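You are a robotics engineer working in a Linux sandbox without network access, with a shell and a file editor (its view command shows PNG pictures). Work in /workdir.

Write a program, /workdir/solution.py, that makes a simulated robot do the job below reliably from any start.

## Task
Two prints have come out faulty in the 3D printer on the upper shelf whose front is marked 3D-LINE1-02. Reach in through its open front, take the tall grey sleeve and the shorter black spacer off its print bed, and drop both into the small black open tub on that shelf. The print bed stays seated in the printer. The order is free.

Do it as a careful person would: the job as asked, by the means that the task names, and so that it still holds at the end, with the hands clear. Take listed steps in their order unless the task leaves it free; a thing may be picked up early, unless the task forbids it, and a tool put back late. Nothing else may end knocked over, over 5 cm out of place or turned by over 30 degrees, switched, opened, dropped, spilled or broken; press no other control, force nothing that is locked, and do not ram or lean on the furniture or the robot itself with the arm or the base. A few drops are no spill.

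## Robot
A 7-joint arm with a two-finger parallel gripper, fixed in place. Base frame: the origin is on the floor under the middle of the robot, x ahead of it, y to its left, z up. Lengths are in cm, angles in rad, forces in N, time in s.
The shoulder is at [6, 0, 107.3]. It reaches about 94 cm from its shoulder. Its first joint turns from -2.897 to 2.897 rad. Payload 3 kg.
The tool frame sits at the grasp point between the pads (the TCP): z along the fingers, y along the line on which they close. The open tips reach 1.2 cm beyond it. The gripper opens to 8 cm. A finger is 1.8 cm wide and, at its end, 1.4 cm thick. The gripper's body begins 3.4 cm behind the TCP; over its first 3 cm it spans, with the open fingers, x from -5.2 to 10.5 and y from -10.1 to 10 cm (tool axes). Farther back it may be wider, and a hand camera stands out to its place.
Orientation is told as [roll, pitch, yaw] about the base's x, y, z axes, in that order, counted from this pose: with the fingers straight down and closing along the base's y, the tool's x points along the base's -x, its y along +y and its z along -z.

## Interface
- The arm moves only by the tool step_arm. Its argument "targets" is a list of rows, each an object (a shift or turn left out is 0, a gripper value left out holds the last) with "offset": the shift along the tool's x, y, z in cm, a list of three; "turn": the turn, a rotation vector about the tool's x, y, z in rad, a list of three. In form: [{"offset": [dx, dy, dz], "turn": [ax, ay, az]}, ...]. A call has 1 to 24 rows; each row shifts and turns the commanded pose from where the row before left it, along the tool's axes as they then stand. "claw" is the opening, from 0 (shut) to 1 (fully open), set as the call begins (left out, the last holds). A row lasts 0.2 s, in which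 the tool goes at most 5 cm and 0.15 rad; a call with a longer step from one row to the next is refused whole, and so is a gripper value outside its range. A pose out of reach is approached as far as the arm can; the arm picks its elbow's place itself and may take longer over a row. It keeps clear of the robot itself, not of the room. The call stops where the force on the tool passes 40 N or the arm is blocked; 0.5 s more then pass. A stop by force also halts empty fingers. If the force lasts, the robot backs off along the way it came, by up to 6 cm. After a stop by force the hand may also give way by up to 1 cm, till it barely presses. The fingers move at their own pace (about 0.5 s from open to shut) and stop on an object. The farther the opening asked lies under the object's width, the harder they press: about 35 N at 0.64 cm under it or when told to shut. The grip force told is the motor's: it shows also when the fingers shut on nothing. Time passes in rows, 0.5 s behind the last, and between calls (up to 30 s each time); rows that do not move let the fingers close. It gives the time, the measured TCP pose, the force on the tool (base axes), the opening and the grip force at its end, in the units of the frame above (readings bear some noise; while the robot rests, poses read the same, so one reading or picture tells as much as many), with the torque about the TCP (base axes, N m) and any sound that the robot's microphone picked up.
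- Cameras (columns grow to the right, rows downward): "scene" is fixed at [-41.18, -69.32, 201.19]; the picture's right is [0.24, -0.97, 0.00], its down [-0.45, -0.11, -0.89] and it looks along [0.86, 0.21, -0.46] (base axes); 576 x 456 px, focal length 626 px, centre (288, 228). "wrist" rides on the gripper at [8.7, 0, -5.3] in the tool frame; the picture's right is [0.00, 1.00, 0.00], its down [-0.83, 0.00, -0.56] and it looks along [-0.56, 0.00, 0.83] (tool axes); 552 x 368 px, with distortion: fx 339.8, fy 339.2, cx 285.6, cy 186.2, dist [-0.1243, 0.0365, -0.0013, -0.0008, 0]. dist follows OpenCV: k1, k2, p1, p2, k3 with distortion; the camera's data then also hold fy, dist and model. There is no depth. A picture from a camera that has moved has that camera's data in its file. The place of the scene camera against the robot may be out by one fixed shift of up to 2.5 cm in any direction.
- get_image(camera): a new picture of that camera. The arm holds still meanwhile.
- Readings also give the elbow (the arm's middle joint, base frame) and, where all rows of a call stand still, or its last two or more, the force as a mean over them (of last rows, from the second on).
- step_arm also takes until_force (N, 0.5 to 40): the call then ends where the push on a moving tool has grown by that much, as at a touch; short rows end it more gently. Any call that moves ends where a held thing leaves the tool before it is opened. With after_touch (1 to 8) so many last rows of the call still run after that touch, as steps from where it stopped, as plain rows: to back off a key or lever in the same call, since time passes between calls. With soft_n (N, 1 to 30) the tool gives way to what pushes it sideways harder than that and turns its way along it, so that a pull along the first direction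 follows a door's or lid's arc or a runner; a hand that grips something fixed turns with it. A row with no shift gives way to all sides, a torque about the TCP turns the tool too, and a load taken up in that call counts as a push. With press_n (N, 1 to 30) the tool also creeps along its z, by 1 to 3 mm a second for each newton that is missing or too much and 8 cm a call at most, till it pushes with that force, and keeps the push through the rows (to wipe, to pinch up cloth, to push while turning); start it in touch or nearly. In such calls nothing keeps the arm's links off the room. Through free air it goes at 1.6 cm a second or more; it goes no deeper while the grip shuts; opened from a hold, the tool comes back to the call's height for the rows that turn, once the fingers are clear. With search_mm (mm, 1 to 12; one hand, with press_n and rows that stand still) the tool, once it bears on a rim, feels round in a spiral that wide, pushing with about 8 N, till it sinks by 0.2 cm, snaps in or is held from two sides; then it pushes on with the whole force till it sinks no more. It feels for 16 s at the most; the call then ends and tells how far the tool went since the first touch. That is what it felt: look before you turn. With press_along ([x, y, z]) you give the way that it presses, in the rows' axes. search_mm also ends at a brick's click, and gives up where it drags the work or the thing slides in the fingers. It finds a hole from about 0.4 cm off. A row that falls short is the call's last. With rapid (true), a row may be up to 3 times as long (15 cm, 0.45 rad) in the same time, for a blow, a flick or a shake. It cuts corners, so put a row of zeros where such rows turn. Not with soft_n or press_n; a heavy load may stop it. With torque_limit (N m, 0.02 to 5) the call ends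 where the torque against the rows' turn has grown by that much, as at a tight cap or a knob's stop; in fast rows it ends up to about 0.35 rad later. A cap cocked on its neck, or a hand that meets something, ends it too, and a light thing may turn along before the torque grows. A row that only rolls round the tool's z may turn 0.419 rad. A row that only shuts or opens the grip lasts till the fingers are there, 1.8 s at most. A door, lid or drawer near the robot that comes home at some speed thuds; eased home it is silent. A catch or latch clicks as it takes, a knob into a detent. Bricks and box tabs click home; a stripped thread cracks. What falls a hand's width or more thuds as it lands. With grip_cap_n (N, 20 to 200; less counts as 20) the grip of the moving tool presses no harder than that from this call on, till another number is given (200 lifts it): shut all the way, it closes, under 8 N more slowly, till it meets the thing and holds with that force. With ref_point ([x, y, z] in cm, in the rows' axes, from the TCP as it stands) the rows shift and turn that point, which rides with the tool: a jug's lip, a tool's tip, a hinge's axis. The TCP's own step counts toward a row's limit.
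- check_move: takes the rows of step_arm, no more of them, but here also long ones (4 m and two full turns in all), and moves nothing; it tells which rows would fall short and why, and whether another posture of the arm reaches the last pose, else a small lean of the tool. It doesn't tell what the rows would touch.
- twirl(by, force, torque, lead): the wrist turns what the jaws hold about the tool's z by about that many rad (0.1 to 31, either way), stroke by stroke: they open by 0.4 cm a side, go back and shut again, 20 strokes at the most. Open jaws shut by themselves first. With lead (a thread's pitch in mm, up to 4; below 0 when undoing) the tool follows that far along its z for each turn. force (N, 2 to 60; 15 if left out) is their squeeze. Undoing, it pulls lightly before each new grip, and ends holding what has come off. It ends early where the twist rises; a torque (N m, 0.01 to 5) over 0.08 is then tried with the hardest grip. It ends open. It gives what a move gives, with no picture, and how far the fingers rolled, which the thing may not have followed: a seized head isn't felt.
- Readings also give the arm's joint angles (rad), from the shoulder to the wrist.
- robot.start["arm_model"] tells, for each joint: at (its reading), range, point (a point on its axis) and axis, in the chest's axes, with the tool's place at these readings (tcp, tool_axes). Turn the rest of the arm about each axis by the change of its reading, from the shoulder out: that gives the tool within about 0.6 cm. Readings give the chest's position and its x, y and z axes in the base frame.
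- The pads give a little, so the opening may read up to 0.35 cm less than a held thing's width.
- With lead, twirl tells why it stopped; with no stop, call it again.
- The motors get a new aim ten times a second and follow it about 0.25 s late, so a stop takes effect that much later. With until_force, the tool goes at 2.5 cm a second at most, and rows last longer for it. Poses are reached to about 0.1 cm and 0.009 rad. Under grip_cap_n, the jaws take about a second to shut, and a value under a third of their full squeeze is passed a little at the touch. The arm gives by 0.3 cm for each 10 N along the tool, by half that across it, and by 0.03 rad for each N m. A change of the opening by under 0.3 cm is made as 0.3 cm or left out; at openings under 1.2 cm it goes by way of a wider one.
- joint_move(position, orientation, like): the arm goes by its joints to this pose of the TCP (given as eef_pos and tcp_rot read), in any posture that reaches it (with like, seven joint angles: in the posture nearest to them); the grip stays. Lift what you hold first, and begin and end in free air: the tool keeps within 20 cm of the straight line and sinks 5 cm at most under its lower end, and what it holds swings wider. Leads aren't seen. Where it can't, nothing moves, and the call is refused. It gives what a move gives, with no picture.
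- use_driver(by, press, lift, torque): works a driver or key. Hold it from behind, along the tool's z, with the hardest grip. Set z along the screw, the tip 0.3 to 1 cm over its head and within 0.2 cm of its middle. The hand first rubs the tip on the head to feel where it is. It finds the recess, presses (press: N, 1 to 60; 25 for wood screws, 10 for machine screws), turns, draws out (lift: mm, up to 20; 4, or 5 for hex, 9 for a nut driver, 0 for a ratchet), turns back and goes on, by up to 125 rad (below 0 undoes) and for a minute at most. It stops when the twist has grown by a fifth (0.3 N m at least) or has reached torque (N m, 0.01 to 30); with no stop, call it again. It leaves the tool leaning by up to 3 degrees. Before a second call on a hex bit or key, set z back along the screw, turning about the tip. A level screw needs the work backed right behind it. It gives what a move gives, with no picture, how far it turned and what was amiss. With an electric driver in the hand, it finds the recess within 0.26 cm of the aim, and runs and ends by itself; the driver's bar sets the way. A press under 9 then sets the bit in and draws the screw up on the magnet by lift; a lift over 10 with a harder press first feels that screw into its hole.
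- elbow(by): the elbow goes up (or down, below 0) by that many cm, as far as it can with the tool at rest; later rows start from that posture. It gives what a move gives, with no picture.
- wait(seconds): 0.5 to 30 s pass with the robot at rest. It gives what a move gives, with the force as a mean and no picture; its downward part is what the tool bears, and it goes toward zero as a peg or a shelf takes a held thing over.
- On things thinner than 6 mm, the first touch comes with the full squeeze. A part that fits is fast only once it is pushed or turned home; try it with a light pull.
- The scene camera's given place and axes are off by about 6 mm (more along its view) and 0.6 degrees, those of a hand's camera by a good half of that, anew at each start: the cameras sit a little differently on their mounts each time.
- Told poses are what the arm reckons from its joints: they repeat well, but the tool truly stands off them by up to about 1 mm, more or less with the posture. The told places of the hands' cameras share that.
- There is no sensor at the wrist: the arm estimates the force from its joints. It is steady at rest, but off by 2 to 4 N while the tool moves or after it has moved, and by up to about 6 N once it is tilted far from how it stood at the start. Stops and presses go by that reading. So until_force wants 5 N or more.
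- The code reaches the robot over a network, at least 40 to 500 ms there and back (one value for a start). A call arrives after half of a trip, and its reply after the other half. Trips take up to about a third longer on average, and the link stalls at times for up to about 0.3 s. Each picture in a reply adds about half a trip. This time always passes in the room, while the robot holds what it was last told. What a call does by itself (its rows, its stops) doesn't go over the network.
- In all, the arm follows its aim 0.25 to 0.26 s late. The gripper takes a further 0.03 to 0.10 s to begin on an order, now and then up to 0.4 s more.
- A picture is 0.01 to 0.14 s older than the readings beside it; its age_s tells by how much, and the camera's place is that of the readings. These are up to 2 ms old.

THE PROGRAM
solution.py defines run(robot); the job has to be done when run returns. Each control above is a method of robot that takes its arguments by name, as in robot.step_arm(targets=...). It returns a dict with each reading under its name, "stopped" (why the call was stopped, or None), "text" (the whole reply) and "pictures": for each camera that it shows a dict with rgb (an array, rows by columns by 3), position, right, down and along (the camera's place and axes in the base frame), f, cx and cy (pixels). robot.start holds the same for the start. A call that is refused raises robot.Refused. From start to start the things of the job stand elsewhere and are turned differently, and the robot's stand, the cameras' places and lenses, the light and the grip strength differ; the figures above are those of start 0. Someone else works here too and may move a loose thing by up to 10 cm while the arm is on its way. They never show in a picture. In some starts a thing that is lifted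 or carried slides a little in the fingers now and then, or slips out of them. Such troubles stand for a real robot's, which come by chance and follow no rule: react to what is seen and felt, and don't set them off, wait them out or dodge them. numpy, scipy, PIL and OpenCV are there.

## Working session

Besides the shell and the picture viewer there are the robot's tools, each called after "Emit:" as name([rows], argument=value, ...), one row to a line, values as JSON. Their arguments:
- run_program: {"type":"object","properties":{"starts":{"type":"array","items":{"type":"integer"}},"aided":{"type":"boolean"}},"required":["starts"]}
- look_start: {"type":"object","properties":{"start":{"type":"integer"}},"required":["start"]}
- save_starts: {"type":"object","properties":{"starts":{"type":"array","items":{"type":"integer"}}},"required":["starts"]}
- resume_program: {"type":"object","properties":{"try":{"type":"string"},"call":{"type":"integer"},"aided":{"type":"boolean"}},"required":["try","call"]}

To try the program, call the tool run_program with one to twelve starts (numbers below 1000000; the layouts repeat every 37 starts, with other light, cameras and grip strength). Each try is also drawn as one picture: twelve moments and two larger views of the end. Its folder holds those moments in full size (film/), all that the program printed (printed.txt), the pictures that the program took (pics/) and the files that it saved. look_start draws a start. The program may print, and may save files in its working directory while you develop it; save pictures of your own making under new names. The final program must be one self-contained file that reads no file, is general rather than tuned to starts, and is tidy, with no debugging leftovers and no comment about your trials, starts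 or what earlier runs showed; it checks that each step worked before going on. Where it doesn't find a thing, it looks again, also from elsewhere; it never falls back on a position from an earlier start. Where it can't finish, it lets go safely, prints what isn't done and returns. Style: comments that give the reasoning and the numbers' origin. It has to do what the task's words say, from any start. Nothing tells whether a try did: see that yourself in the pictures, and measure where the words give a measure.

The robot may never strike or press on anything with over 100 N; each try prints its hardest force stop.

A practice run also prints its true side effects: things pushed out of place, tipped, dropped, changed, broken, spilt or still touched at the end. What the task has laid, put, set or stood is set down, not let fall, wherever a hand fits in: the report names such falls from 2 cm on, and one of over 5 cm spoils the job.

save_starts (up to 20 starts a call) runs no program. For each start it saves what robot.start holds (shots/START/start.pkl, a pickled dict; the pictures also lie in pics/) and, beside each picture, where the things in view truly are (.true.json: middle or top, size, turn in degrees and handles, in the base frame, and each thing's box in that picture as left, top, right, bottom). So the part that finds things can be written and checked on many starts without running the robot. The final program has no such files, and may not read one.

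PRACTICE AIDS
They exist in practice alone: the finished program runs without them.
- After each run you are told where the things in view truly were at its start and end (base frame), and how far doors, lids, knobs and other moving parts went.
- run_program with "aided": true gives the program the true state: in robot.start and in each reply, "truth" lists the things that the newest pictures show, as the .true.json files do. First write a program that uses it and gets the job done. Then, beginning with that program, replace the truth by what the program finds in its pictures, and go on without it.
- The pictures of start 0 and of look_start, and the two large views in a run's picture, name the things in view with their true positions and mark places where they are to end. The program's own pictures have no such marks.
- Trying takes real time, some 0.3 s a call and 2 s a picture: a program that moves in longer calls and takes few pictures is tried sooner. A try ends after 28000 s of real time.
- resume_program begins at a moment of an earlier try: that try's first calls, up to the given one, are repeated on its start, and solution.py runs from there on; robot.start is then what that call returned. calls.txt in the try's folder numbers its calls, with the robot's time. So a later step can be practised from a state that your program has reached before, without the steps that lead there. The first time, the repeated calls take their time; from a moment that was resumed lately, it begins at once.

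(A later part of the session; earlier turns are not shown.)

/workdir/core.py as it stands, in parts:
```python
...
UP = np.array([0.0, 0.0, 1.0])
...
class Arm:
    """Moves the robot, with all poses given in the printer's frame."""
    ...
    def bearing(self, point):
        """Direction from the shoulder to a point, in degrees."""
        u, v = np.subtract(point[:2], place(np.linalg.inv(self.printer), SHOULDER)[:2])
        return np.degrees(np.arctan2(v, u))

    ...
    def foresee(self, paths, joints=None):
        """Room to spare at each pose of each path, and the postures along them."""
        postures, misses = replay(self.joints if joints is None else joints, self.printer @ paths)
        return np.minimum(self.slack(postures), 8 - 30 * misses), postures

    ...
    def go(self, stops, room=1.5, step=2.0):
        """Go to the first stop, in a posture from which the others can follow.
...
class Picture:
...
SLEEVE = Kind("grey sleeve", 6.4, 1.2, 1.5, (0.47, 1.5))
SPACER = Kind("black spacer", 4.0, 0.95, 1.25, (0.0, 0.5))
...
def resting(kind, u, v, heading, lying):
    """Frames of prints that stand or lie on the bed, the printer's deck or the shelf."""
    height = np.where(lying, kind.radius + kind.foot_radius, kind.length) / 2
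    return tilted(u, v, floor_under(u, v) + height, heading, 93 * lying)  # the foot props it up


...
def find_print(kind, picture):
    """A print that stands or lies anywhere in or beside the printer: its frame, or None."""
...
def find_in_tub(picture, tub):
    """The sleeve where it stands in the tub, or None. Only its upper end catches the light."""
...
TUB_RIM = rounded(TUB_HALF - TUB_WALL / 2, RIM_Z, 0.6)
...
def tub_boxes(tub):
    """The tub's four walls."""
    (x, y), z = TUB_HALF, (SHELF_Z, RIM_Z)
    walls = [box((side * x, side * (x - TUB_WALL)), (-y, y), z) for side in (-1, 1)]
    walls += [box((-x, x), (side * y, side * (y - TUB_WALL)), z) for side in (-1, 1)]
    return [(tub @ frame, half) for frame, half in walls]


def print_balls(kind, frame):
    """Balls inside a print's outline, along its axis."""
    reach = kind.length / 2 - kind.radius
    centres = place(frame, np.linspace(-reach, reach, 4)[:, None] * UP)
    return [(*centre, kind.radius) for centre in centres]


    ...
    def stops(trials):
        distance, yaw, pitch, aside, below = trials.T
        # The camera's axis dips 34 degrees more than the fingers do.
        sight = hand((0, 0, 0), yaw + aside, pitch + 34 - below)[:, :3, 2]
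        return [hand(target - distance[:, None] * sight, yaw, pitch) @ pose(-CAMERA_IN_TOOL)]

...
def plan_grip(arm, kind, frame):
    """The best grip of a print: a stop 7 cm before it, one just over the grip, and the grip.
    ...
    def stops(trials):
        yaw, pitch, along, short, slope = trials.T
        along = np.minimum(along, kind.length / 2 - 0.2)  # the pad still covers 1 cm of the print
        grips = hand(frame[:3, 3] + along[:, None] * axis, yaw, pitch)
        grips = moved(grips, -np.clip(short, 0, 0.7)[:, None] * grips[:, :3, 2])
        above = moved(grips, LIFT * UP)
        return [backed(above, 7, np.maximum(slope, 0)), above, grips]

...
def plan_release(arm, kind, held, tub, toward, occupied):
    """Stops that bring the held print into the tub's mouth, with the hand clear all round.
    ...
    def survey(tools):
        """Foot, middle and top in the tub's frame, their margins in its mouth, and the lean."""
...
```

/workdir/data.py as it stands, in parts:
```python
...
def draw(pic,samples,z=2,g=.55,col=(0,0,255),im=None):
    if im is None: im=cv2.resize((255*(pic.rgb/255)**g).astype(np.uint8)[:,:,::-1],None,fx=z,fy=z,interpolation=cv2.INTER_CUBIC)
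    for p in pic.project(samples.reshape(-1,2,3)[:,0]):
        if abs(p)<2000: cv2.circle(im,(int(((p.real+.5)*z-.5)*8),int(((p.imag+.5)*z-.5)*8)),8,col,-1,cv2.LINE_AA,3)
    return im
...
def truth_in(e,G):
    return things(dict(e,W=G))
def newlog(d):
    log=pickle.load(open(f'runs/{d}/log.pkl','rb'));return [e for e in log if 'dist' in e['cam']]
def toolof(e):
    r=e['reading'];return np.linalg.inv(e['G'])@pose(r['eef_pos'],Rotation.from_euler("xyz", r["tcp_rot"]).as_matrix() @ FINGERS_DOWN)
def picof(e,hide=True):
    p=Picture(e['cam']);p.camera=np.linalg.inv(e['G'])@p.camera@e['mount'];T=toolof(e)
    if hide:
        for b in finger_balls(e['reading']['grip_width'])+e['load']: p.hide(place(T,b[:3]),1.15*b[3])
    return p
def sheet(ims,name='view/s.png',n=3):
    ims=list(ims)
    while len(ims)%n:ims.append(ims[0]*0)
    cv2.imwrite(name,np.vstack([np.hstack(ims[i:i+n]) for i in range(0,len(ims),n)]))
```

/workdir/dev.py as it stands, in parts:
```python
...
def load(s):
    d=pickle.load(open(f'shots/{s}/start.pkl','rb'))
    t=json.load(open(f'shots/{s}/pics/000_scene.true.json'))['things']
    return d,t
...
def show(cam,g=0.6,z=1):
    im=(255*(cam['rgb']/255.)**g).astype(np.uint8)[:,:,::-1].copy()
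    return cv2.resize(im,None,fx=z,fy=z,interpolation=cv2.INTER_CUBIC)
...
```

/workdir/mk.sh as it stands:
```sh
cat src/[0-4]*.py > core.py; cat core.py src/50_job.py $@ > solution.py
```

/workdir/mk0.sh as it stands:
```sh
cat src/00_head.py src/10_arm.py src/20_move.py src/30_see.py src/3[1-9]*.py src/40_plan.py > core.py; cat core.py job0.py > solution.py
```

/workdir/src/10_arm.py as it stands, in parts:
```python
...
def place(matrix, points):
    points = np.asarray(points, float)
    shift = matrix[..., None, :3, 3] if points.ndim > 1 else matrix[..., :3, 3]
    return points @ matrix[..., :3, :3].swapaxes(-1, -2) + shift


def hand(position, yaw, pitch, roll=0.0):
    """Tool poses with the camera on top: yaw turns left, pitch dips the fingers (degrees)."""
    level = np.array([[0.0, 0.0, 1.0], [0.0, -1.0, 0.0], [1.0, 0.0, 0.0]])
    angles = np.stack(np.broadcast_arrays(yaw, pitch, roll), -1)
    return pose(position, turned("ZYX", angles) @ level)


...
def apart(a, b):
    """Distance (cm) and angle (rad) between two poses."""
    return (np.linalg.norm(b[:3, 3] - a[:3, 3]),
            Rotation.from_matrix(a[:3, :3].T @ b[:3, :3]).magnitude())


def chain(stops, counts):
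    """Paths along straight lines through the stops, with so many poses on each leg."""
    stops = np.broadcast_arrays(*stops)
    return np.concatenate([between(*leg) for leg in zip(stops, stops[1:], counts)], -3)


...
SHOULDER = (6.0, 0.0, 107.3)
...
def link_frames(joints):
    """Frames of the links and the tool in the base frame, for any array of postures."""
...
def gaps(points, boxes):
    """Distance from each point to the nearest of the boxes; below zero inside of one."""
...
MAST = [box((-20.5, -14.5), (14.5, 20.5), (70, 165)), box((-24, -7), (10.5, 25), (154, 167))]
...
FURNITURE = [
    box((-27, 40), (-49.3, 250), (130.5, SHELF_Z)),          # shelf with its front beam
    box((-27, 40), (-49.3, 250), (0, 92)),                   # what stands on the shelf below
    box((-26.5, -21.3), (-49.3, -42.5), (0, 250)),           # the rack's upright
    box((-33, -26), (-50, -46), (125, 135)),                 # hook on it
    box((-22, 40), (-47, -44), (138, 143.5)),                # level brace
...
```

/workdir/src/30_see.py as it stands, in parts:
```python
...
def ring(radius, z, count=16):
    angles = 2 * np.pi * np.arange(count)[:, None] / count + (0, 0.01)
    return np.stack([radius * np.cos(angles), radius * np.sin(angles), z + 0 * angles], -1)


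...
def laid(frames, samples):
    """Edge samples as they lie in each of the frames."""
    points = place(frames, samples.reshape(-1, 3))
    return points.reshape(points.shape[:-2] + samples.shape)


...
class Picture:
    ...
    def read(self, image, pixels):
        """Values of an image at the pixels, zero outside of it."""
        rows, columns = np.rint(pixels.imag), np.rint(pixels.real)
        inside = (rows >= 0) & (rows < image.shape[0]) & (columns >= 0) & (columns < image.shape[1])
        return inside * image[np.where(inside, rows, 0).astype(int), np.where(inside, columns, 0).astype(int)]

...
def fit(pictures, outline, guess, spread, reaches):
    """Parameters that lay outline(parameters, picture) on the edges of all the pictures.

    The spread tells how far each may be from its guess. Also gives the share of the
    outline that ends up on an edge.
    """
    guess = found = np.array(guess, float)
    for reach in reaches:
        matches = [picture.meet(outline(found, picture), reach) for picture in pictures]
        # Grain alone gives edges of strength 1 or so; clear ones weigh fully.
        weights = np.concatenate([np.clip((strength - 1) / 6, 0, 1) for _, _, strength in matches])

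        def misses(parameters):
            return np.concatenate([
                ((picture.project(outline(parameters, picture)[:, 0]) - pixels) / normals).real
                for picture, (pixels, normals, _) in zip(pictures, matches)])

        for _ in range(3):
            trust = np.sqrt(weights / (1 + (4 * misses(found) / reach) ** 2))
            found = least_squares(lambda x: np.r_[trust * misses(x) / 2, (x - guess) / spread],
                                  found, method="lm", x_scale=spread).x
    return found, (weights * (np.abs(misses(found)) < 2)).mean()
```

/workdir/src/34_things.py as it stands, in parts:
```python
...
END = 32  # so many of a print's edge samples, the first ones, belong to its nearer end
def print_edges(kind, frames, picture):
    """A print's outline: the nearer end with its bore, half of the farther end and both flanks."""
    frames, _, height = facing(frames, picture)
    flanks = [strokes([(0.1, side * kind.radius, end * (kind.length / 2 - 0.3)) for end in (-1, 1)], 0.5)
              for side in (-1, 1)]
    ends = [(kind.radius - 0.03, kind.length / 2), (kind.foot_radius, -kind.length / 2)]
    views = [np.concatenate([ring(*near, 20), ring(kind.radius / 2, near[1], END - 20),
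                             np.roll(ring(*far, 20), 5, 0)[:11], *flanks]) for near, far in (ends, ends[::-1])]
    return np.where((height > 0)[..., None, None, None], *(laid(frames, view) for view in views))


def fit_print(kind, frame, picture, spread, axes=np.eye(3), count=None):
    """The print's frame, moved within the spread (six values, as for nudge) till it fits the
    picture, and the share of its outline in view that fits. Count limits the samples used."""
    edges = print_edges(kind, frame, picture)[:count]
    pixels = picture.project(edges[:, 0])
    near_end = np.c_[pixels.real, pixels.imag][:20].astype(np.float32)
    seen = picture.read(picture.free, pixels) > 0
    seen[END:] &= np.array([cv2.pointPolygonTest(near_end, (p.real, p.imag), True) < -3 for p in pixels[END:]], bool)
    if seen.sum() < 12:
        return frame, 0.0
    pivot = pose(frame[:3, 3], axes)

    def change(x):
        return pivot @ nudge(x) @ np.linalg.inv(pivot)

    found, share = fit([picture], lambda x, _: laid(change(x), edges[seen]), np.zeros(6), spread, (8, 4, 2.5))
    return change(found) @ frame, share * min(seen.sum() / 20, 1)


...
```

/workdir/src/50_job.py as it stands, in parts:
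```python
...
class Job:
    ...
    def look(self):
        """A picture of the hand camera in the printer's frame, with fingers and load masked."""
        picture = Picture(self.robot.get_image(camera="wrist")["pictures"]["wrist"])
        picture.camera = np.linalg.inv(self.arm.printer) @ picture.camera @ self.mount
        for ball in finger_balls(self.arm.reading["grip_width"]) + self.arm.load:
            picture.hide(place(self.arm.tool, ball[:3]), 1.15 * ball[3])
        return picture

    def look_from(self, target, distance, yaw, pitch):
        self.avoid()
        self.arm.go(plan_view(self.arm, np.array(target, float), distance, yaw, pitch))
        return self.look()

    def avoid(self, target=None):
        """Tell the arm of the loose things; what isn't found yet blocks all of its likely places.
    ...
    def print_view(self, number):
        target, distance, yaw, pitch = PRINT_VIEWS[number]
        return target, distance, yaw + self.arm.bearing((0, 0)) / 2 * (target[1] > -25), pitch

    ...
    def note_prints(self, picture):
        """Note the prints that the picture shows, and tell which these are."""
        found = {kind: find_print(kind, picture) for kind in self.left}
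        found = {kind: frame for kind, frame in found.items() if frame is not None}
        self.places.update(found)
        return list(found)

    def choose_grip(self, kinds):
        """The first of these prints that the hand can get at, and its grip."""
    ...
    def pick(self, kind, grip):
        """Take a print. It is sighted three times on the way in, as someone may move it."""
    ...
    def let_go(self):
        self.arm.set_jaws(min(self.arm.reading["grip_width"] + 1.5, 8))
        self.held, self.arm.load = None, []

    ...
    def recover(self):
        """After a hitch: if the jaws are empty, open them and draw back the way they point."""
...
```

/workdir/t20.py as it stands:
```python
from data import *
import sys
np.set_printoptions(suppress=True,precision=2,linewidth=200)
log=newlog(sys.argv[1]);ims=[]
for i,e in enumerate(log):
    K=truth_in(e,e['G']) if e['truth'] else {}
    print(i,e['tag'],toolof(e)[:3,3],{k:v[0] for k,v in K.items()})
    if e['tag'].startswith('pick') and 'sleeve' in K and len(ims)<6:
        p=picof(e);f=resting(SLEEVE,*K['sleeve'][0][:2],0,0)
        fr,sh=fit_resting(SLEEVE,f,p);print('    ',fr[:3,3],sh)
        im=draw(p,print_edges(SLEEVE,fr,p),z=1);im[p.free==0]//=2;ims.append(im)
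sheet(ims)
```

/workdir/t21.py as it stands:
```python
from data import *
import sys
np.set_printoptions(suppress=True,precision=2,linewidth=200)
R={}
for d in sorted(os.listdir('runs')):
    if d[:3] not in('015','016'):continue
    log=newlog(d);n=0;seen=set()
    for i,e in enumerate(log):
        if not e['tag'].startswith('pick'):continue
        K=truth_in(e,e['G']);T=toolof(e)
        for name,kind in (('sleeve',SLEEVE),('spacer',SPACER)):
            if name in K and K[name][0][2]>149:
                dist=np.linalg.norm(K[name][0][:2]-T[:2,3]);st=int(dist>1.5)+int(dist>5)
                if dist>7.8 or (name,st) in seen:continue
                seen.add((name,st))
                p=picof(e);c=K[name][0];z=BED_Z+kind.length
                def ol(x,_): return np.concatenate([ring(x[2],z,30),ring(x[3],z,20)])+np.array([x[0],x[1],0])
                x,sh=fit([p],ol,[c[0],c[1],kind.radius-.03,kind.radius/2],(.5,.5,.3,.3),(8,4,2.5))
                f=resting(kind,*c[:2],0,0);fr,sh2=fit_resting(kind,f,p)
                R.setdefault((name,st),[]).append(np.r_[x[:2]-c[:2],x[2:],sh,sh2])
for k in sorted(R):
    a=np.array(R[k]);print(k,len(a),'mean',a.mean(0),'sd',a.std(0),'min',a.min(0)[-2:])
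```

```bash
cd /workdir && python - <<'EOF'
import re
p='src/30_see.py';s=open(p).read()
s=s.replace("(np.abs(misses(found)) < 2)).mean()","(np.abs(misses(found)) < 0.8 * reaches[-1])).mean()")
open(p,'w').write(s)
p='src/34_things.py';s=open(p).read()
s=s.replace("ring(kind.radius / 2, near[1], END - 20)","ring(0.48 * kind.radius, near[1], END - 20)")
s=s.replace("""    found, share = fit([picture], lambda x, _: laid(change(x), edges[seen]), np.zeros(6), spread, (8, 4, 2.5))
""","""    # Its edges are rounded by about 0.1 cm, which from close by is more than 2 pixels.
    reaches = np.array([8, 4, 2.5]) * max(1, 16 / apart(picture.camera, frame)[0])
    found, share = fit([picture], lambda x, _: laid(change(x), edges[seen]), np.zeros(6), spread, reaches)
""")
open(p,'w').write(s)
EOF
sh mk.sh devlog.py; OMP_NUM_THREADS=1 python t21.py; cat runs/016_start73/printed.txt;  OMP_NUM_THREADS=1 python t20.py 016_start73 | grep -v '^  '; python logsheet.py 016_start73 9,10,11,12,13,14
```

```text
('sleeve', 0) 15 mean [ 0.02 -0.02  1.11  0.59  0.8   0.9 ] sd [0.07 0.06 0.   0.   0.06 0.08] min [0.66 0.74]
('sleeve', 1) 15 mean [ 0.01 -0.01  1.17  0.58  0.86  0.91] sd [0.06 0.06 0.02 0.   0.04 0.03] min [0.8  0.85]
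('sleeve', 2) 15 mean [-0.02 -0.01  1.19  0.57  0.86  0.82] sd [0.06 0.06 0.01 0.   0.05 0.04] min [0.78 0.73]
('spacer', 0) 13 mean [ 0.01 -0.02  0.93  0.46  0.83  0.96] sd [0.07 0.05 0.01 0.   0.08 0.03] min [0.72 0.89]
('spacer', 1) 13 mean [-0.01 -0.01  0.94  0.45  0.94  0.9 ] sd [0.06 0.05 0.01 0.01 0.03 0.03] min [0.86 0.86]
('spacer', 2) 14 mean [-0.02 -0.01  0.94  0.45  0.95  0.9 ] sd [0.08 0.05 0.   0.01 0.03 0.03] min [0.9  0.84]
Trying again: the black spacer is no longer where it was.
Giving up: no print that is left can be seen and reached.
Not done: the black spacer isn't in the tub.
0 survey<run [-31.29  -3.05 160.58] {'sleeve': array([ -2.92,  -0.61, 151.7 ]), 'tub': array([ -7.09, -37.33, 142.8 ]), 'spacer': array([ -3.47,   8.39, 150.5 ])}
1 look_from<survey [-27.73 -27.32 156.75] {'sleeve': array([ -4.53,  -1.53, 151.7 ]), 'tub': array([ -9.09, -38.21, 142.8 ]), 'spacer': array([ -4.99,   7.48, 150.5 ])}
2 look_from<survey [-21.06 -26.4  155.4 ] {'sleeve': array([ -4.53,  -1.53, 151.7 ]), 'tub': array([ -9.09, -38.21, 142.8 ]), 'spacer': array([ -4.99,   7.48, 150.5 ])}
3 look_from<survey [-19.77   0.8  156.14] {'sleeve': array([ -4.53,  -1.53, 151.7 ]), 'tub': array([ -9.09, -38.21, 142.8 ]), 'spacer': array([ -4.99,   7.48, 150.5 ])}
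4 pick<clear_bed [-11.36  -1.65 153.28] {'sleeve': array([ -4.58,  -1.45, 151.7 ]), 'tub': array([ -8.97, -38.15, 142.8 ]), 'spacer': array([ -5.08,   7.55, 150.5 ])}
5 pick<clear_bed [ -8.08  -1.66 153.31] {'sleeve': array([ -4.58,  -1.45, 151.7 ]), 'tub': array([ -8.97, -38.15, 142.8 ]), 'spacer': array([ -5.08,   7.55, 150.5 ])}
6 pick<clear_bed [ -4.59  -1.44 152.61] {'sleeve': array([ -4.58,  -1.45, 151.7 ]), 'tub': array([ -8.97, -38.15, 142.8 ]), 'spacer': array([ -5.08,   7.55, 150.5 ])}
7 drop<clear_bed [-11.86 -33.48 153.78] {'sleeve': array([-11.98, -33.55, 152.8 ]), 'tub': array([ -8.97, -38.15, 142.8 ]), 'spacer': array([ -5.08,   7.55, 150.5 ])}
8 check_tub<drop [-11.86 -33.46 153.75] {'sleeve': array([ -9.67, -38.15, 140.7 ]), 'tub': array([-10.07, -38.75, 142.8 ]), 'spacer': array([ -5.08,   7.55, 150.5 ])}
9 look_from<seek_print [-19.8    0.81 155.92] {'sleeve': array([ -9.67, -38.15, 140.7 ]), 'tub': array([-10.07, -38.75, 142.8 ]), 'spacer': array([ -5.08,   7.55, 150.5 ])}
10 pick<clear_bed [-11.98   6.95 152.24] {'sleeve': array([ -9.67, -38.15, 140.7 ]), 'tub': array([-10.07, -38.75, 142.8 ]), 'spacer': array([ -5.08,   7.55, 150.5 ])}
11 pick<clear_bed [ -8.53   7.37 152.15] {'sleeve': array([ -9.67, -38.15, 140.7 ]), 'tub': array([-10.07, -38.75, 142.8 ]), 'spacer': array([ -2.38,  14.75, 150.5 ])}
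12 look_from<seek_print [-19.64   0.83 156.19] {'sleeve': array([ -9.67, -38.15, 140.7 ]), 'tub': array([-10.07, -38.75, 142.8 ]), 'spacer': array([ -2.38,  14.75, 150.5 ])}
13 look_from<seek_print [-25.55 -11.22 154.93] {'sleeve': array([ -9.67, -38.15, 140.7 ]), 'tub': array([-10.07, -38.75, 142.8 ]), 'spacer': array([ -2.38,  14.75, 150.5 ])}
14 look_from<seek_print [-21.63   9.51 156.68] {'sleeve': array([ -9.67, -38.15, 140.7 ]), 'tub': array([-10.07, -38.75, 142.8 ]), 'spacer': array([ -2.38,  14.75, 150.5 ])}
15 look_from<seek_print [-33.31 -23.44 154.59] {'sleeve': array([ -9.67, -38.15, 140.7 ]), 'tub': array([-10.07, -38.75, 142.8 ]), 'spacer': array([ -2.38,  14.75, 150.5 ])}
16 look_from<seek_print [-37.19  -5.21 153.61] {'sleeve': array([ -9.67, -38.15, 140.7 ]), 'tub': array([-10.07, -38.75, 142.8 ]), 'spacer': array([ -2.38,  14.75, 150.5 ])}
17 look_from<seek_print [-11.53 -10.41 152.77] {'sleeve': array([ -9.67, -38.15, 140.7 ]), 'tub': array([-10.07, -38.75, 142.8 ]), 'spacer': array([ -2.38,  14.75, 150.5 ])}
['survey<run', 'look_from<survey', 'look_from<survey', 'look_from<survey', 'pick<clear_bed', 'pick<clear_bed', 'pick<clear_bed', 'drop<clear_bed', 'check_tub<drop', 'look_from<seek_print', 'pick<clear_bed', 'pick<clear_bed', 'look_from<seek_print', 'look_from<seek_print', 'look_from<seek_print', 'look_from<seek_print', 'look_from<seek_print', 'look_from<seek_print']
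```

View /workdir/view/s.png

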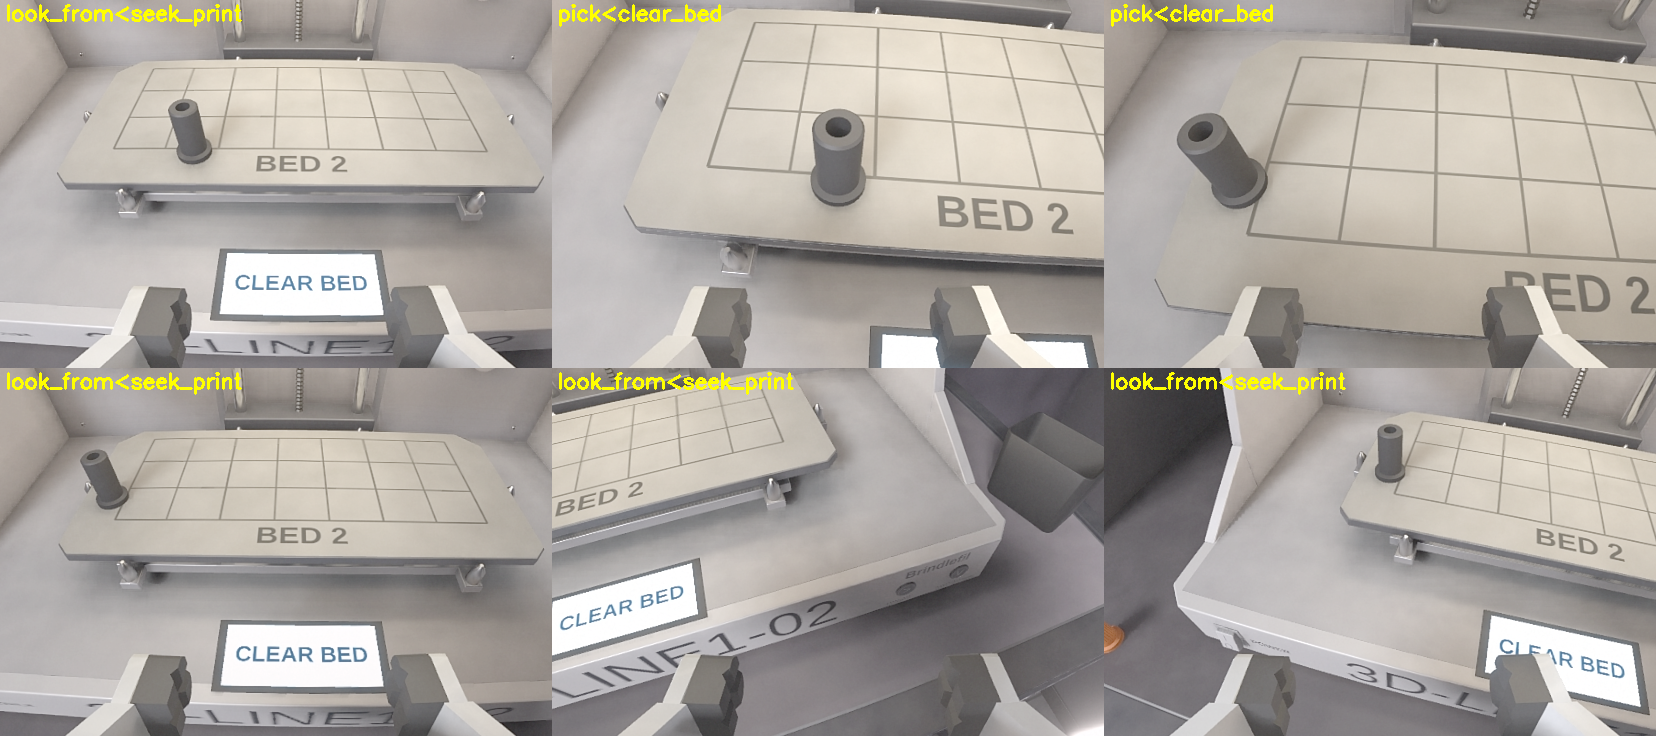

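```bash
cd /workdir && cat >> data.py <<'EOF'
class _R: pass
_MODEL=pickle.load(open('shots/0/start.pkl','rb'))['arm_model']
def armof(e):
    r=_R();r.start=dict(e['reading'],arm_model=_MODEL);a=Arm(r);a.printer=e['G'];a.opening=e['reading']['grip_width'];a.load=e['load'];return a
def explain(arm,post):
    """which ball / box / joint limits the slack"""
    balls,frames=arm.balls(),link_frames(post);out=[]
    for b in balls:
        c=place(frames[int(b[0])],b[1:4]);cp=place(np.linalg.inv(arm.printer),c)
        for j,bx in enumerate(FURNITURE+arm.things):
            out.append((float(gaps(cp[None],[bx])[0]-b[4]-b[5]),tuple(b[:4]),j))
        out.append((float(gaps(c[None],MAST)[0]-b[4]-b[5]),tuple(b[:4]),'mast'))
    ts=np.minimum(post-arm.limits[:,0],arm.limits[:,1]-post);out.append((25*(ts.min()-.04),'joint',int(ts.argmin())))
    out.sort(key=lambda x:x[0]);return [(round(a,2),tuple(float(x) for x in b) if b!='joint' else b,c) for a,b,c in out[:3]]
def ypr(T):
    level = np.array([[0.0, 0.0, 1.0], [0.0, -1.0, 0.0], [1.0, 0.0, 0.0]])
    return Rotation.from_matrix(T[:3,:3]@level.T).as_euler('ZYX',degrees=True)
EOF
cat > t22.py <<'EOF'
from data import *
np.set_printoptions(suppress=True,precision=2,linewidth=200)
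log=newlog('016_start73')
for i in (12,14):
    e=log[i];p=picof(e);f=find_print(SPACER,p);print(f[:3,3])
    a=armof(e);a.things=tub_boxes(e['tub'])+[(f,np.array([.4,.4,1.7]))]
    g=plan_grip(a,SPACER,f);print(g.least,g.opening,[s[:3,3] for s in g.stops],ypr(g.stops[-1]),a.bearing(f[:3,3]),place(np.linalg.inv(a.printer),SHOULDER))
    a.opening=g.opening
    sl,post=a.foresee(chain([a.tool,*g.stops],[5,3,3])[None]);print(sl)
    for k in (4,7,10):print(explain(a,post[0,k]))
EOF
OMP_NUM_THREADS=1 python t22.py
```

```text
[ -2.27  14.82 150.5 ]
-0.6414610596099806 5.5 [array([ -7.31,   9.05, 152.97]), array([ -2.7 ,  14.32, 152.97]), array([ -2.7 ,  14.32, 152.27])] [48.81 17.7  -0.  ] 16.975674636310906 [-55.58  -1.46 107.3 ]
[[ 1.23 -0.02  0.38  1.    1.3   1.11  0.62 -0.45 -0.42 -0.43 -0.64]]
[(np.float64(1.3), 'joint', 6), (1.43, (7.0, -3.2, 0.0, -5.4), 13), (1.63, (7.0, 8.9, 0.0, -6.0), 16)]
[(-0.45, (7.0, 8.9, 0.0, -6.0), 17), (-0.01, (5.0, 0.0, 0.0, 1.5), 10), (0.61, (7.0, -3.2, 0.0, -5.4), 12)]
[(-0.64, (5.0, 0.0, 0.0, 1.5), 10), (-0.31, (7.0, 8.9, 0.0, -6.0), 17), (-0.09, (7.0, -3.2, 0.0, -5.4), 12)]
[ -2.26  14.81 150.5 ]
-0.5682692142802184 5.5 [array([ -7.3 ,   9.3 , 154.16]), array([ -2.65,  14.39, 153.01]), array([ -2.65,  14.39, 152.31])] [47.57 17.73 -0.  ] 16.96667606813899 [-55.58  -1.46 107.3 ]
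[[ 1.94 -0.32 -0.58 -0.07  0.43  0.82  0.63 -0.57 -0.54 -0.5  -0.44]]
[(0.43, (7.0, 8.9, 0.0, -6.0), 16), (np.float64(0.98), 'joint', 6), (2.58, (7.0, -3.2, 0.0, -5.4), 13)]
[(-0.57, (7.0, 8.9, 0.0, -6.0), 17), (0.24, (5.0, 0.0, 0.0, 1.5), 10), (np.float64(0.37), 'joint', 6)]
[(-0.44, (7.0, 8.9, 0.0, -6.0), 17), (-0.36, (5.0, 0.0, 0.0, 1.5), 10), (-0.04, (7.0, -3.2, 0.0, -5.4), 12)]
```

```bash
cd /workdir && cat runs/016_start74/printed.txt | head -5; cat > t23.py <<'EOF'
from data import *
np.set_printoptions(suppress=True,precision=2,linewidth=200)
log=newlog('016_start74')
for i,e in enumerate(log): print(i,e['tag'],toolof(e)[:3,3],ypr(toolof(e)),np.array(e['reading']['joint angles']),{k:v for k,v in truth_in(e,e['G']).items()} if i in(8,12) else '')
print(place(np.linalg.inv(e['G']),SHOULDER))
EOF
OMP_NUM_THREADS=1 python t23.py; ls runs/016_start74 runs/016_start74/film; ls runs | head -40
```

```text
Trying again: the hand can't get over the tub.
Trying again: the hand can't get over the tub.
Trying again: the hand can't get over the tub.
Trying again: the hand can't get over the tub.
Trying again: the hand can't get over the tub.
0 survey<run [-30.16  13.92 160.46] [-35.13  25.08   0.19] [ 0.04 -0.51 -0.16  1.56 -1.12  1.52 -2.16] 
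1 look_from<survey [-26.35 -24.77 156.66] [-39.76  19.98   0.25] [ 0.11 -0.73 -0.83  1.6  -1.3   1.   -2.45] 
2 look_from<survey [-21.38 -26.56 155.52] [-49.07  29.9   -0.16] [ 0.35 -0.48 -1.13  1.31 -1.13  1.17 -2.46] 
3 look_from<survey [-19.58   1.97 156.05] [-3.42 16.09  0.03] [ 0.41 -0.79 -0.74  1.77 -1.18  0.8  -2.53] 
4 pick<clear_bed [-11.47  -1.52 153.35] [ 1.05 25.83 -0.25] [ 0.71 -0.71 -1.03  1.5  -0.98  0.89 -2.81] 
5 pick<clear_bed [ -7.93  -1.46 153.31] [ 1.18 25.89 -0.19] [ 0.87 -0.67 -1.18  1.37 -0.96  0.88 -2.84] 
6 pick<clear_bed [ -4.61  -1.42 152.66] [ 0.89 26.17  0.31] [ 1.04 -0.65 -1.33  1.26 -0.96  0.88 -2.86] 
7 drop<clear_bed [-13.48 -34.27 153.94] [-46.4   19.48  -5.05] [ 0.84 -0.56 -1.64  1.08 -1.28  0.89 -2.57] 
8 check_tub<drop [-13.75 -34.3  153.78] [-46.14  19.41  -4.58] [ 0.81 -0.55 -1.62  1.11 -1.27  0.88 -2.56] {'sleeve': (array([ -9.11, -41.34, 142.5 ]), 0), 'tub': (array([ -7.91, -40.29, 142.8 ]), np.float64(-88.08326374324028)), 'spacer': (array([ -5.08,   7.58, 150.5 ]), 0)}
9 look_from<seek_print [-19.55   1.85 156.12] [-3.37 16.2  -0.05] [ 0.34 -0.74 -0.73  1.77 -1.1   0.76 -2.56] 
10 pick<clear_bed [-11.92   7.71 152.26] [-0.84 27.66  0.21] [ 0.6  -0.52 -0.97  1.57 -0.88  0.85 -2.66] 
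11 pick<clear_bed [ -8.48   7.71 152.24] [-0.98 27.43 -0.36] [ 0.76 -0.44 -1.16  1.47 -0.81  0.81 -2.72] 
12 pick<clear_bed [ -5.01   7.59 151.46] [-0.62 27.72  0.21] [ 0.99 -0.4  -1.42  1.36 -0.76  0.79 -2.76] {'sleeve': (array([ -9.11, -41.34, 142.5 ]), 0), 'tub': (array([ -7.91, -40.29, 142.8 ]), np.float64(-88.08326374324028)), 'spacer': (array([ -5.08,   7.58, 150.5 ]), 0)}
[-72.33   7.89 107.3 ]
runs/016_start74:
calls.txt
film
film.png
log.pkl
pics
printed.txt
solution.py

runs/016_start74/film:
00_0s.png
01_32s.png
02_39s.png
03_51s.png
04_66s.png
05_78s.png
06_86s.png
07_97s.png
08_114s.png
09_132s.png
10_141s.png
11_155s.png
002_start1
004_start23
005_start14
005_start19
006_start1
006_start2
006_start3
007_start3
008_start14
009_start14
010_start5
011_start37
011_start38
011_start39
011_start40
011_start41
011_start42
011_start43
011_start44
011_start45
011_start46
011_start47
011_start48
012_start49
012_start50
012_start51
012_start52
012_start53
012_start54
012_start55
012_start56
012_start57
012_start58
012_start59
012_start60
015_start61
015_start62
015_start63
016_start64
016_start65
```

```bash
cd /workdir && cat > t23.py <<'EOF'
from data import *
import core
np.set_printoptions(suppress=True,precision=2,linewidth=200)
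log=newlog('016_start74')
print([ (truth_in(e,e['G']).get('tub')) for e in log[6:9]])
e=log[8];p=picof(e);tub=log[12]['tub'];sl=find_in_tub(p,tub);top=place(sl,3.2*UP);print(top,tub[:3,3],place(np.linalg.inv(tub),top))
e=log[12];a=armof(e);T=a.tool
held=np.linalg.inv(T)@resting(SPACER,-5.08,7.58,0,0);a.load=print_balls(SPACER,held);a.opening=1.9;a.things=tub_boxes(tub)
toward=-(tub[:3,3]-place(np.linalg.inv(a.printer),SHOULDER))
oc=a.choose
def ch(*x,**k):
    r=oc(*x,**k);way=r[0];print(r[1],[s[:3,3] for s in way],ypr(way[-1]),place(np.linalg.inv(tub)@way[-1]@held,np.array([-2,0,2])[:,None]*UP))
    sl,post=a.foresee(chain([a.tool,*way],[5,3,3])[None]);print(sl)
    for k in (4,7,10):print(explain(a,post[0,k]),post[0,k])
    return r
a.choose=ch
try: plan_release(a,SPACER,held,tub,toward,[top])
except Trouble as t: print(t)
try: plan_release(a,SPACER,held,tub,toward,[])
except Trouble as t: print(t)
sheet([draw(picof(log[k]),laid(log[k]['tub'],TUB_RIM),z=1) for k in (7,8,9)])
EOF
OMP_NUM_THREADS=1 python t23.py
```

```text
[(array([ -7.84, -39.51, 142.8 ]), np.float64(88.91673625675972)), (array([ -7.84, -39.51, 142.8 ]), np.float64(88.91673625675972)), (array([ -7.91, -40.29, 142.8 ]), np.float64(-88.08326374324028))]
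[ -9.03 -41.31 145.73] [ -7.93 -40.35   0.  ] [ -0.92   1.14 145.73]
0.2870101068352041 [array([-13.77, -34.07, 152.6 ]), array([ -9.8 , -38.57, 151.1 ]), array([ -9.8 , -38.57, 150.73])] [-48.47  24.6   -7.38] [[  1.55   2.01 147.79]
 [  1.78   1.9  149.77]
 [  2.02   1.8  151.75]]
[[0.13 0.48 1.84 1.96 2.48 1.52 0.55 0.29 0.39 0.39 0.39]]
[(2.48, (7.0, 8.9, 0.0, -6.0), 16), (3.01, (7.0, 1.0, 9.2, -4.3), 2), (3.46, (7.0, -1.0, 9.2, -4.3), 2)] [ 0.9  -0.44 -1.84  1.08 -1.04  0.91 -2.65]
[(np.float64(0.29), 'joint', 3), (0.39, (7.0, -1.2, 9.2, -6.0), 2), (0.44, (7.0, -1.0, 9.2, -4.3), 2)] [ 1.31 -0.68 -2.01  0.65 -1.19  1.   -2.78]
[(0.39, (7.0, -1.2, 9.2, -6.0), 2), (0.45, (7.0, -1.0, 9.2, -4.3), 2), (0.56, (7.0, 1.2, 9.2, -6.0), 2)] [ 1.27 -0.67 -2.    0.7  -1.19  0.99 -2.76]
the hand can't get over the tub
-0.01831512202936514 [array([-13.77, -34.51, 153.98]), array([ -9.98, -39.16, 152.48]), array([ -9.98, -39.16, 152.38])] [-50.9   19.    -5.05] [[  0.8    1.98 149.46]
 [  1.15   2.03 151.43]
 [  1.49   2.09 153.4 ]]
[[ 0.4   0.98  1.41  1.    1.39  1.71  0.33 -0.02 -0.01 -0.01 -0.01]]
[(1.39, (7.0, 8.9, 0.0, -6.0), 16), (3.25, (4.0, 0.0, 8.3, 0.0), 0), (3.26, (7.0, 1.0, 9.2, -4.3), 2)] [ 0.91 -0.41 -1.89  1.09 -1.12  0.83 -2.52]
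[(-0.02, (7.0, -1.0, 9.2, -4.3), 2), (0.1, (4.0, 0.0, 8.3, 0.0), 10), (0.18, (7.0, 1.2, 9.2, -6.0), 2)] [ 1.29 -0.67 -2.04  0.69 -1.26  0.91 -2.66]
[(-0.01, (7.0, -1.0, 9.2, -4.3), 2), (0.09, (4.0, 0.0, 8.3, 0.0), 10), (0.19, (7.0, 1.2, 9.2, -6.0), 2)] [ 1.28 -0.66 -2.04  0.7  -1.26  0.91 -2.65]
```

View /workdir/view/s.png

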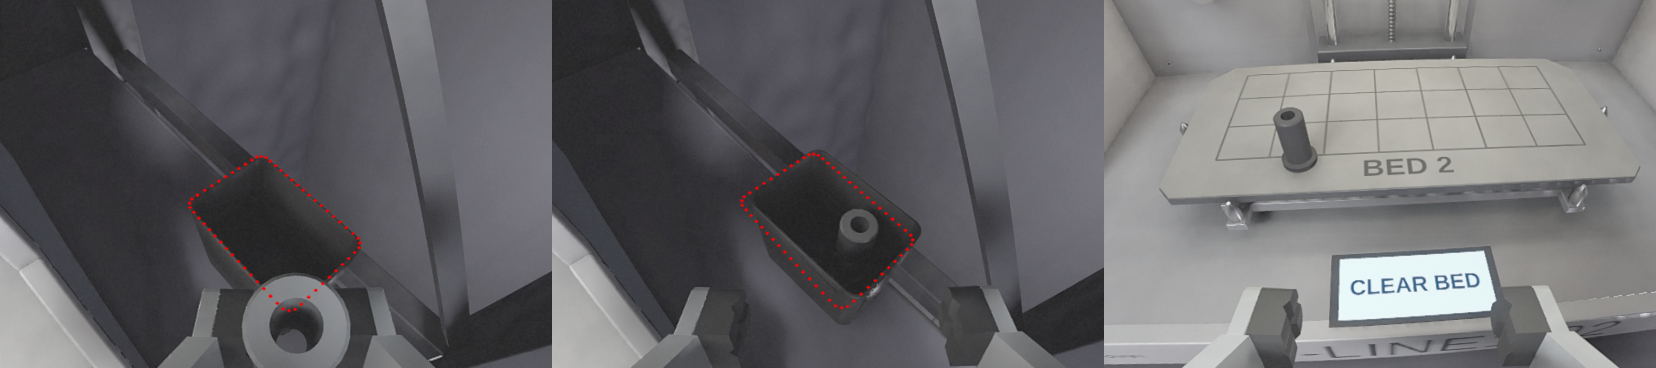

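```bash
cd /workdir && cat > t24.py <<'EOF'
from data import *
np.set_printoptions(suppress=True,precision=2,linewidth=200)
ims=[]
for d in('016_start64','016_start67'):
    log=newlog(d)
    es=[e for e in log if 'seek_print' in e['tag']][-6:]
    print([x for x in es[-1]['truth'] if 'printed' in x['name']])
    for e in es: ims.append(dev.show(e['cam'],.6))
sheet(ims)
EOF
OMP_NUM_THREADS=1 python t24.py
```

```text
[{'name': 'printed sleeve', 'centre': [54.9, -41.9, 142.5], 'size': [3.0, 3.0, 6.4], 'yaw': -159.0, 'tilt': 0, 'foot_top_z': [139.3, 145.7]}, {'name': 'printed spacer', 'centre': [54.3, -20.1, 145.8], 'size': [2.5, 2.5, 4.0], 'yaw': 179.0, 'tilt': 95, 'foot_top_z': [143.9, 147.7]}]
[{'name': 'printed sleeve', 'centre': [38.4, -23.3, 140.3], 'size': [3.0, 3.0, 6.4], 'yaw': -137.0, 'tilt': 93, 'foot_top_z': [138.3, 142.3]}, {'name': 'printed spacer', 'centre': [49.4, -47.0, 140.4], 'size': [2.5, 2.5, 4.0], 'yaw': -161.0, 'tilt': 95, 'foot_top_z': [138.7, 142.1]}]
```

View /workdir/view/s.png

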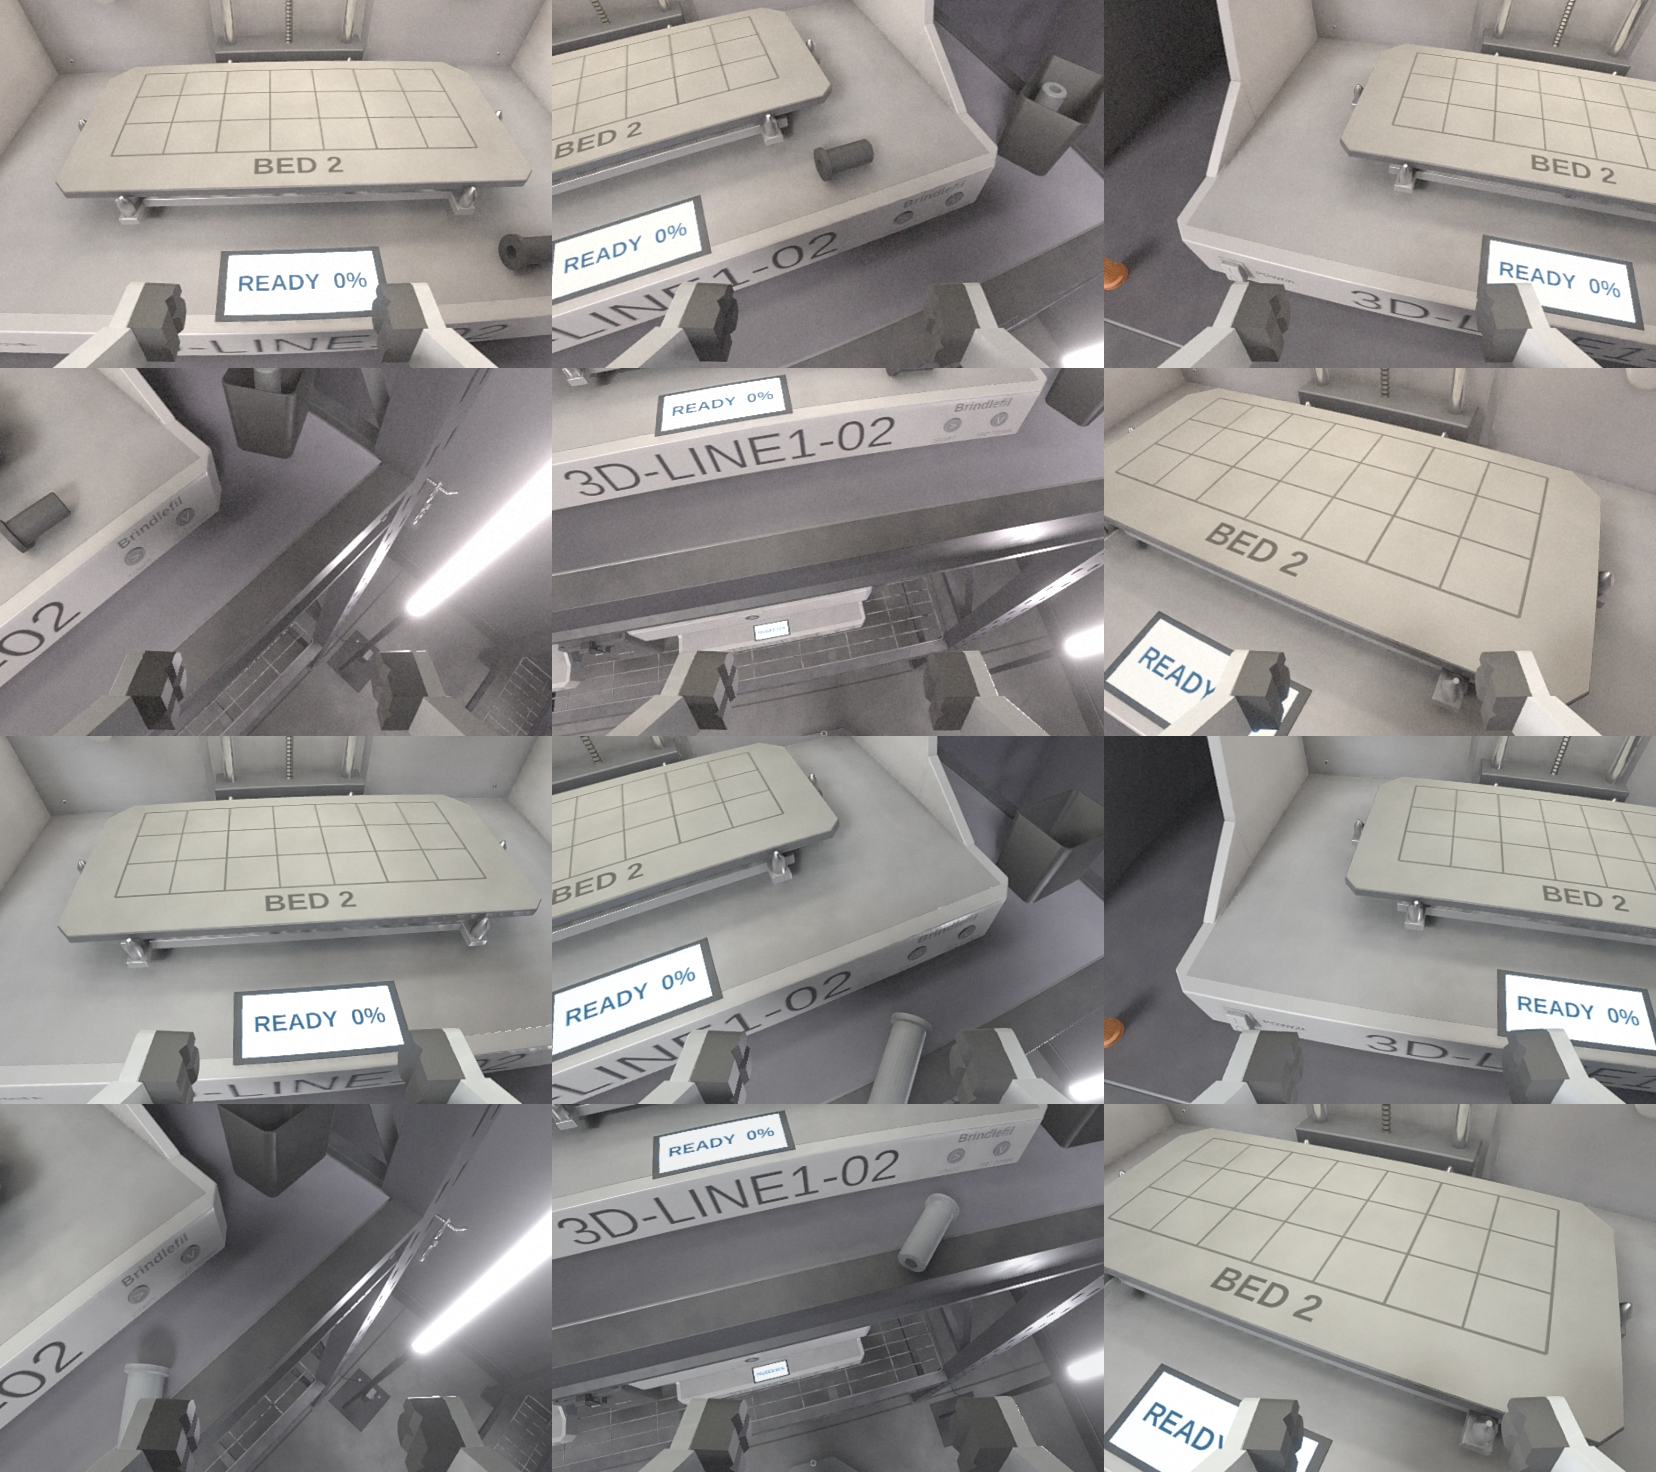

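```bash
cd /workdir && cat > dev_fall.py <<'EOF'

# ---- development: let prints fall on purpose and photograph them
def _run(robot):
    job = Job(robot); arm = job.arm
    job.survey()
    rnd = np.random.default_rng(int(abs(robot.start['pictures']['scene']['position'][0])*1000))
    for yaw, v in ((0, 10), (30, 4)):
        try:
            job.avoid(); arm.go([hand((-22, v, 158), yaw, -14)]); job.look()
        except Trouble as t: print('head', t)
    for kind in (SLEEVE, SPACER):
        try:
            job.note_prints(job.look_from(*job.print_view(0)))
            job.pick(*job.choose_grip([kind]))
            job.avoid()
            v = rnd.uniform(-25, -3); u = rnd.uniform(-21, -3) if v > -17 else rnd.uniform(-21, -9)
            roll = rnd.choice([-1, 1]) * rnd.uniform(8, 25)
            arm.go([hand((u, v, 154.5), v * 1.3, rnd.uniform(15, 30), roll)])
            job.look()
            job.let_go(); job.left.remove(kind)
            job.recover()
        except (Trouble, TypeError) as t: print(kind.name, t); job.recover()
    for k in range(6):
        try: job.look_from(*job.print_view(k))
        except Trouble as t: print('view', k, t)
EOF
sh mk.sh devlog.py dev_fall.py
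```

```text
(no output)
```

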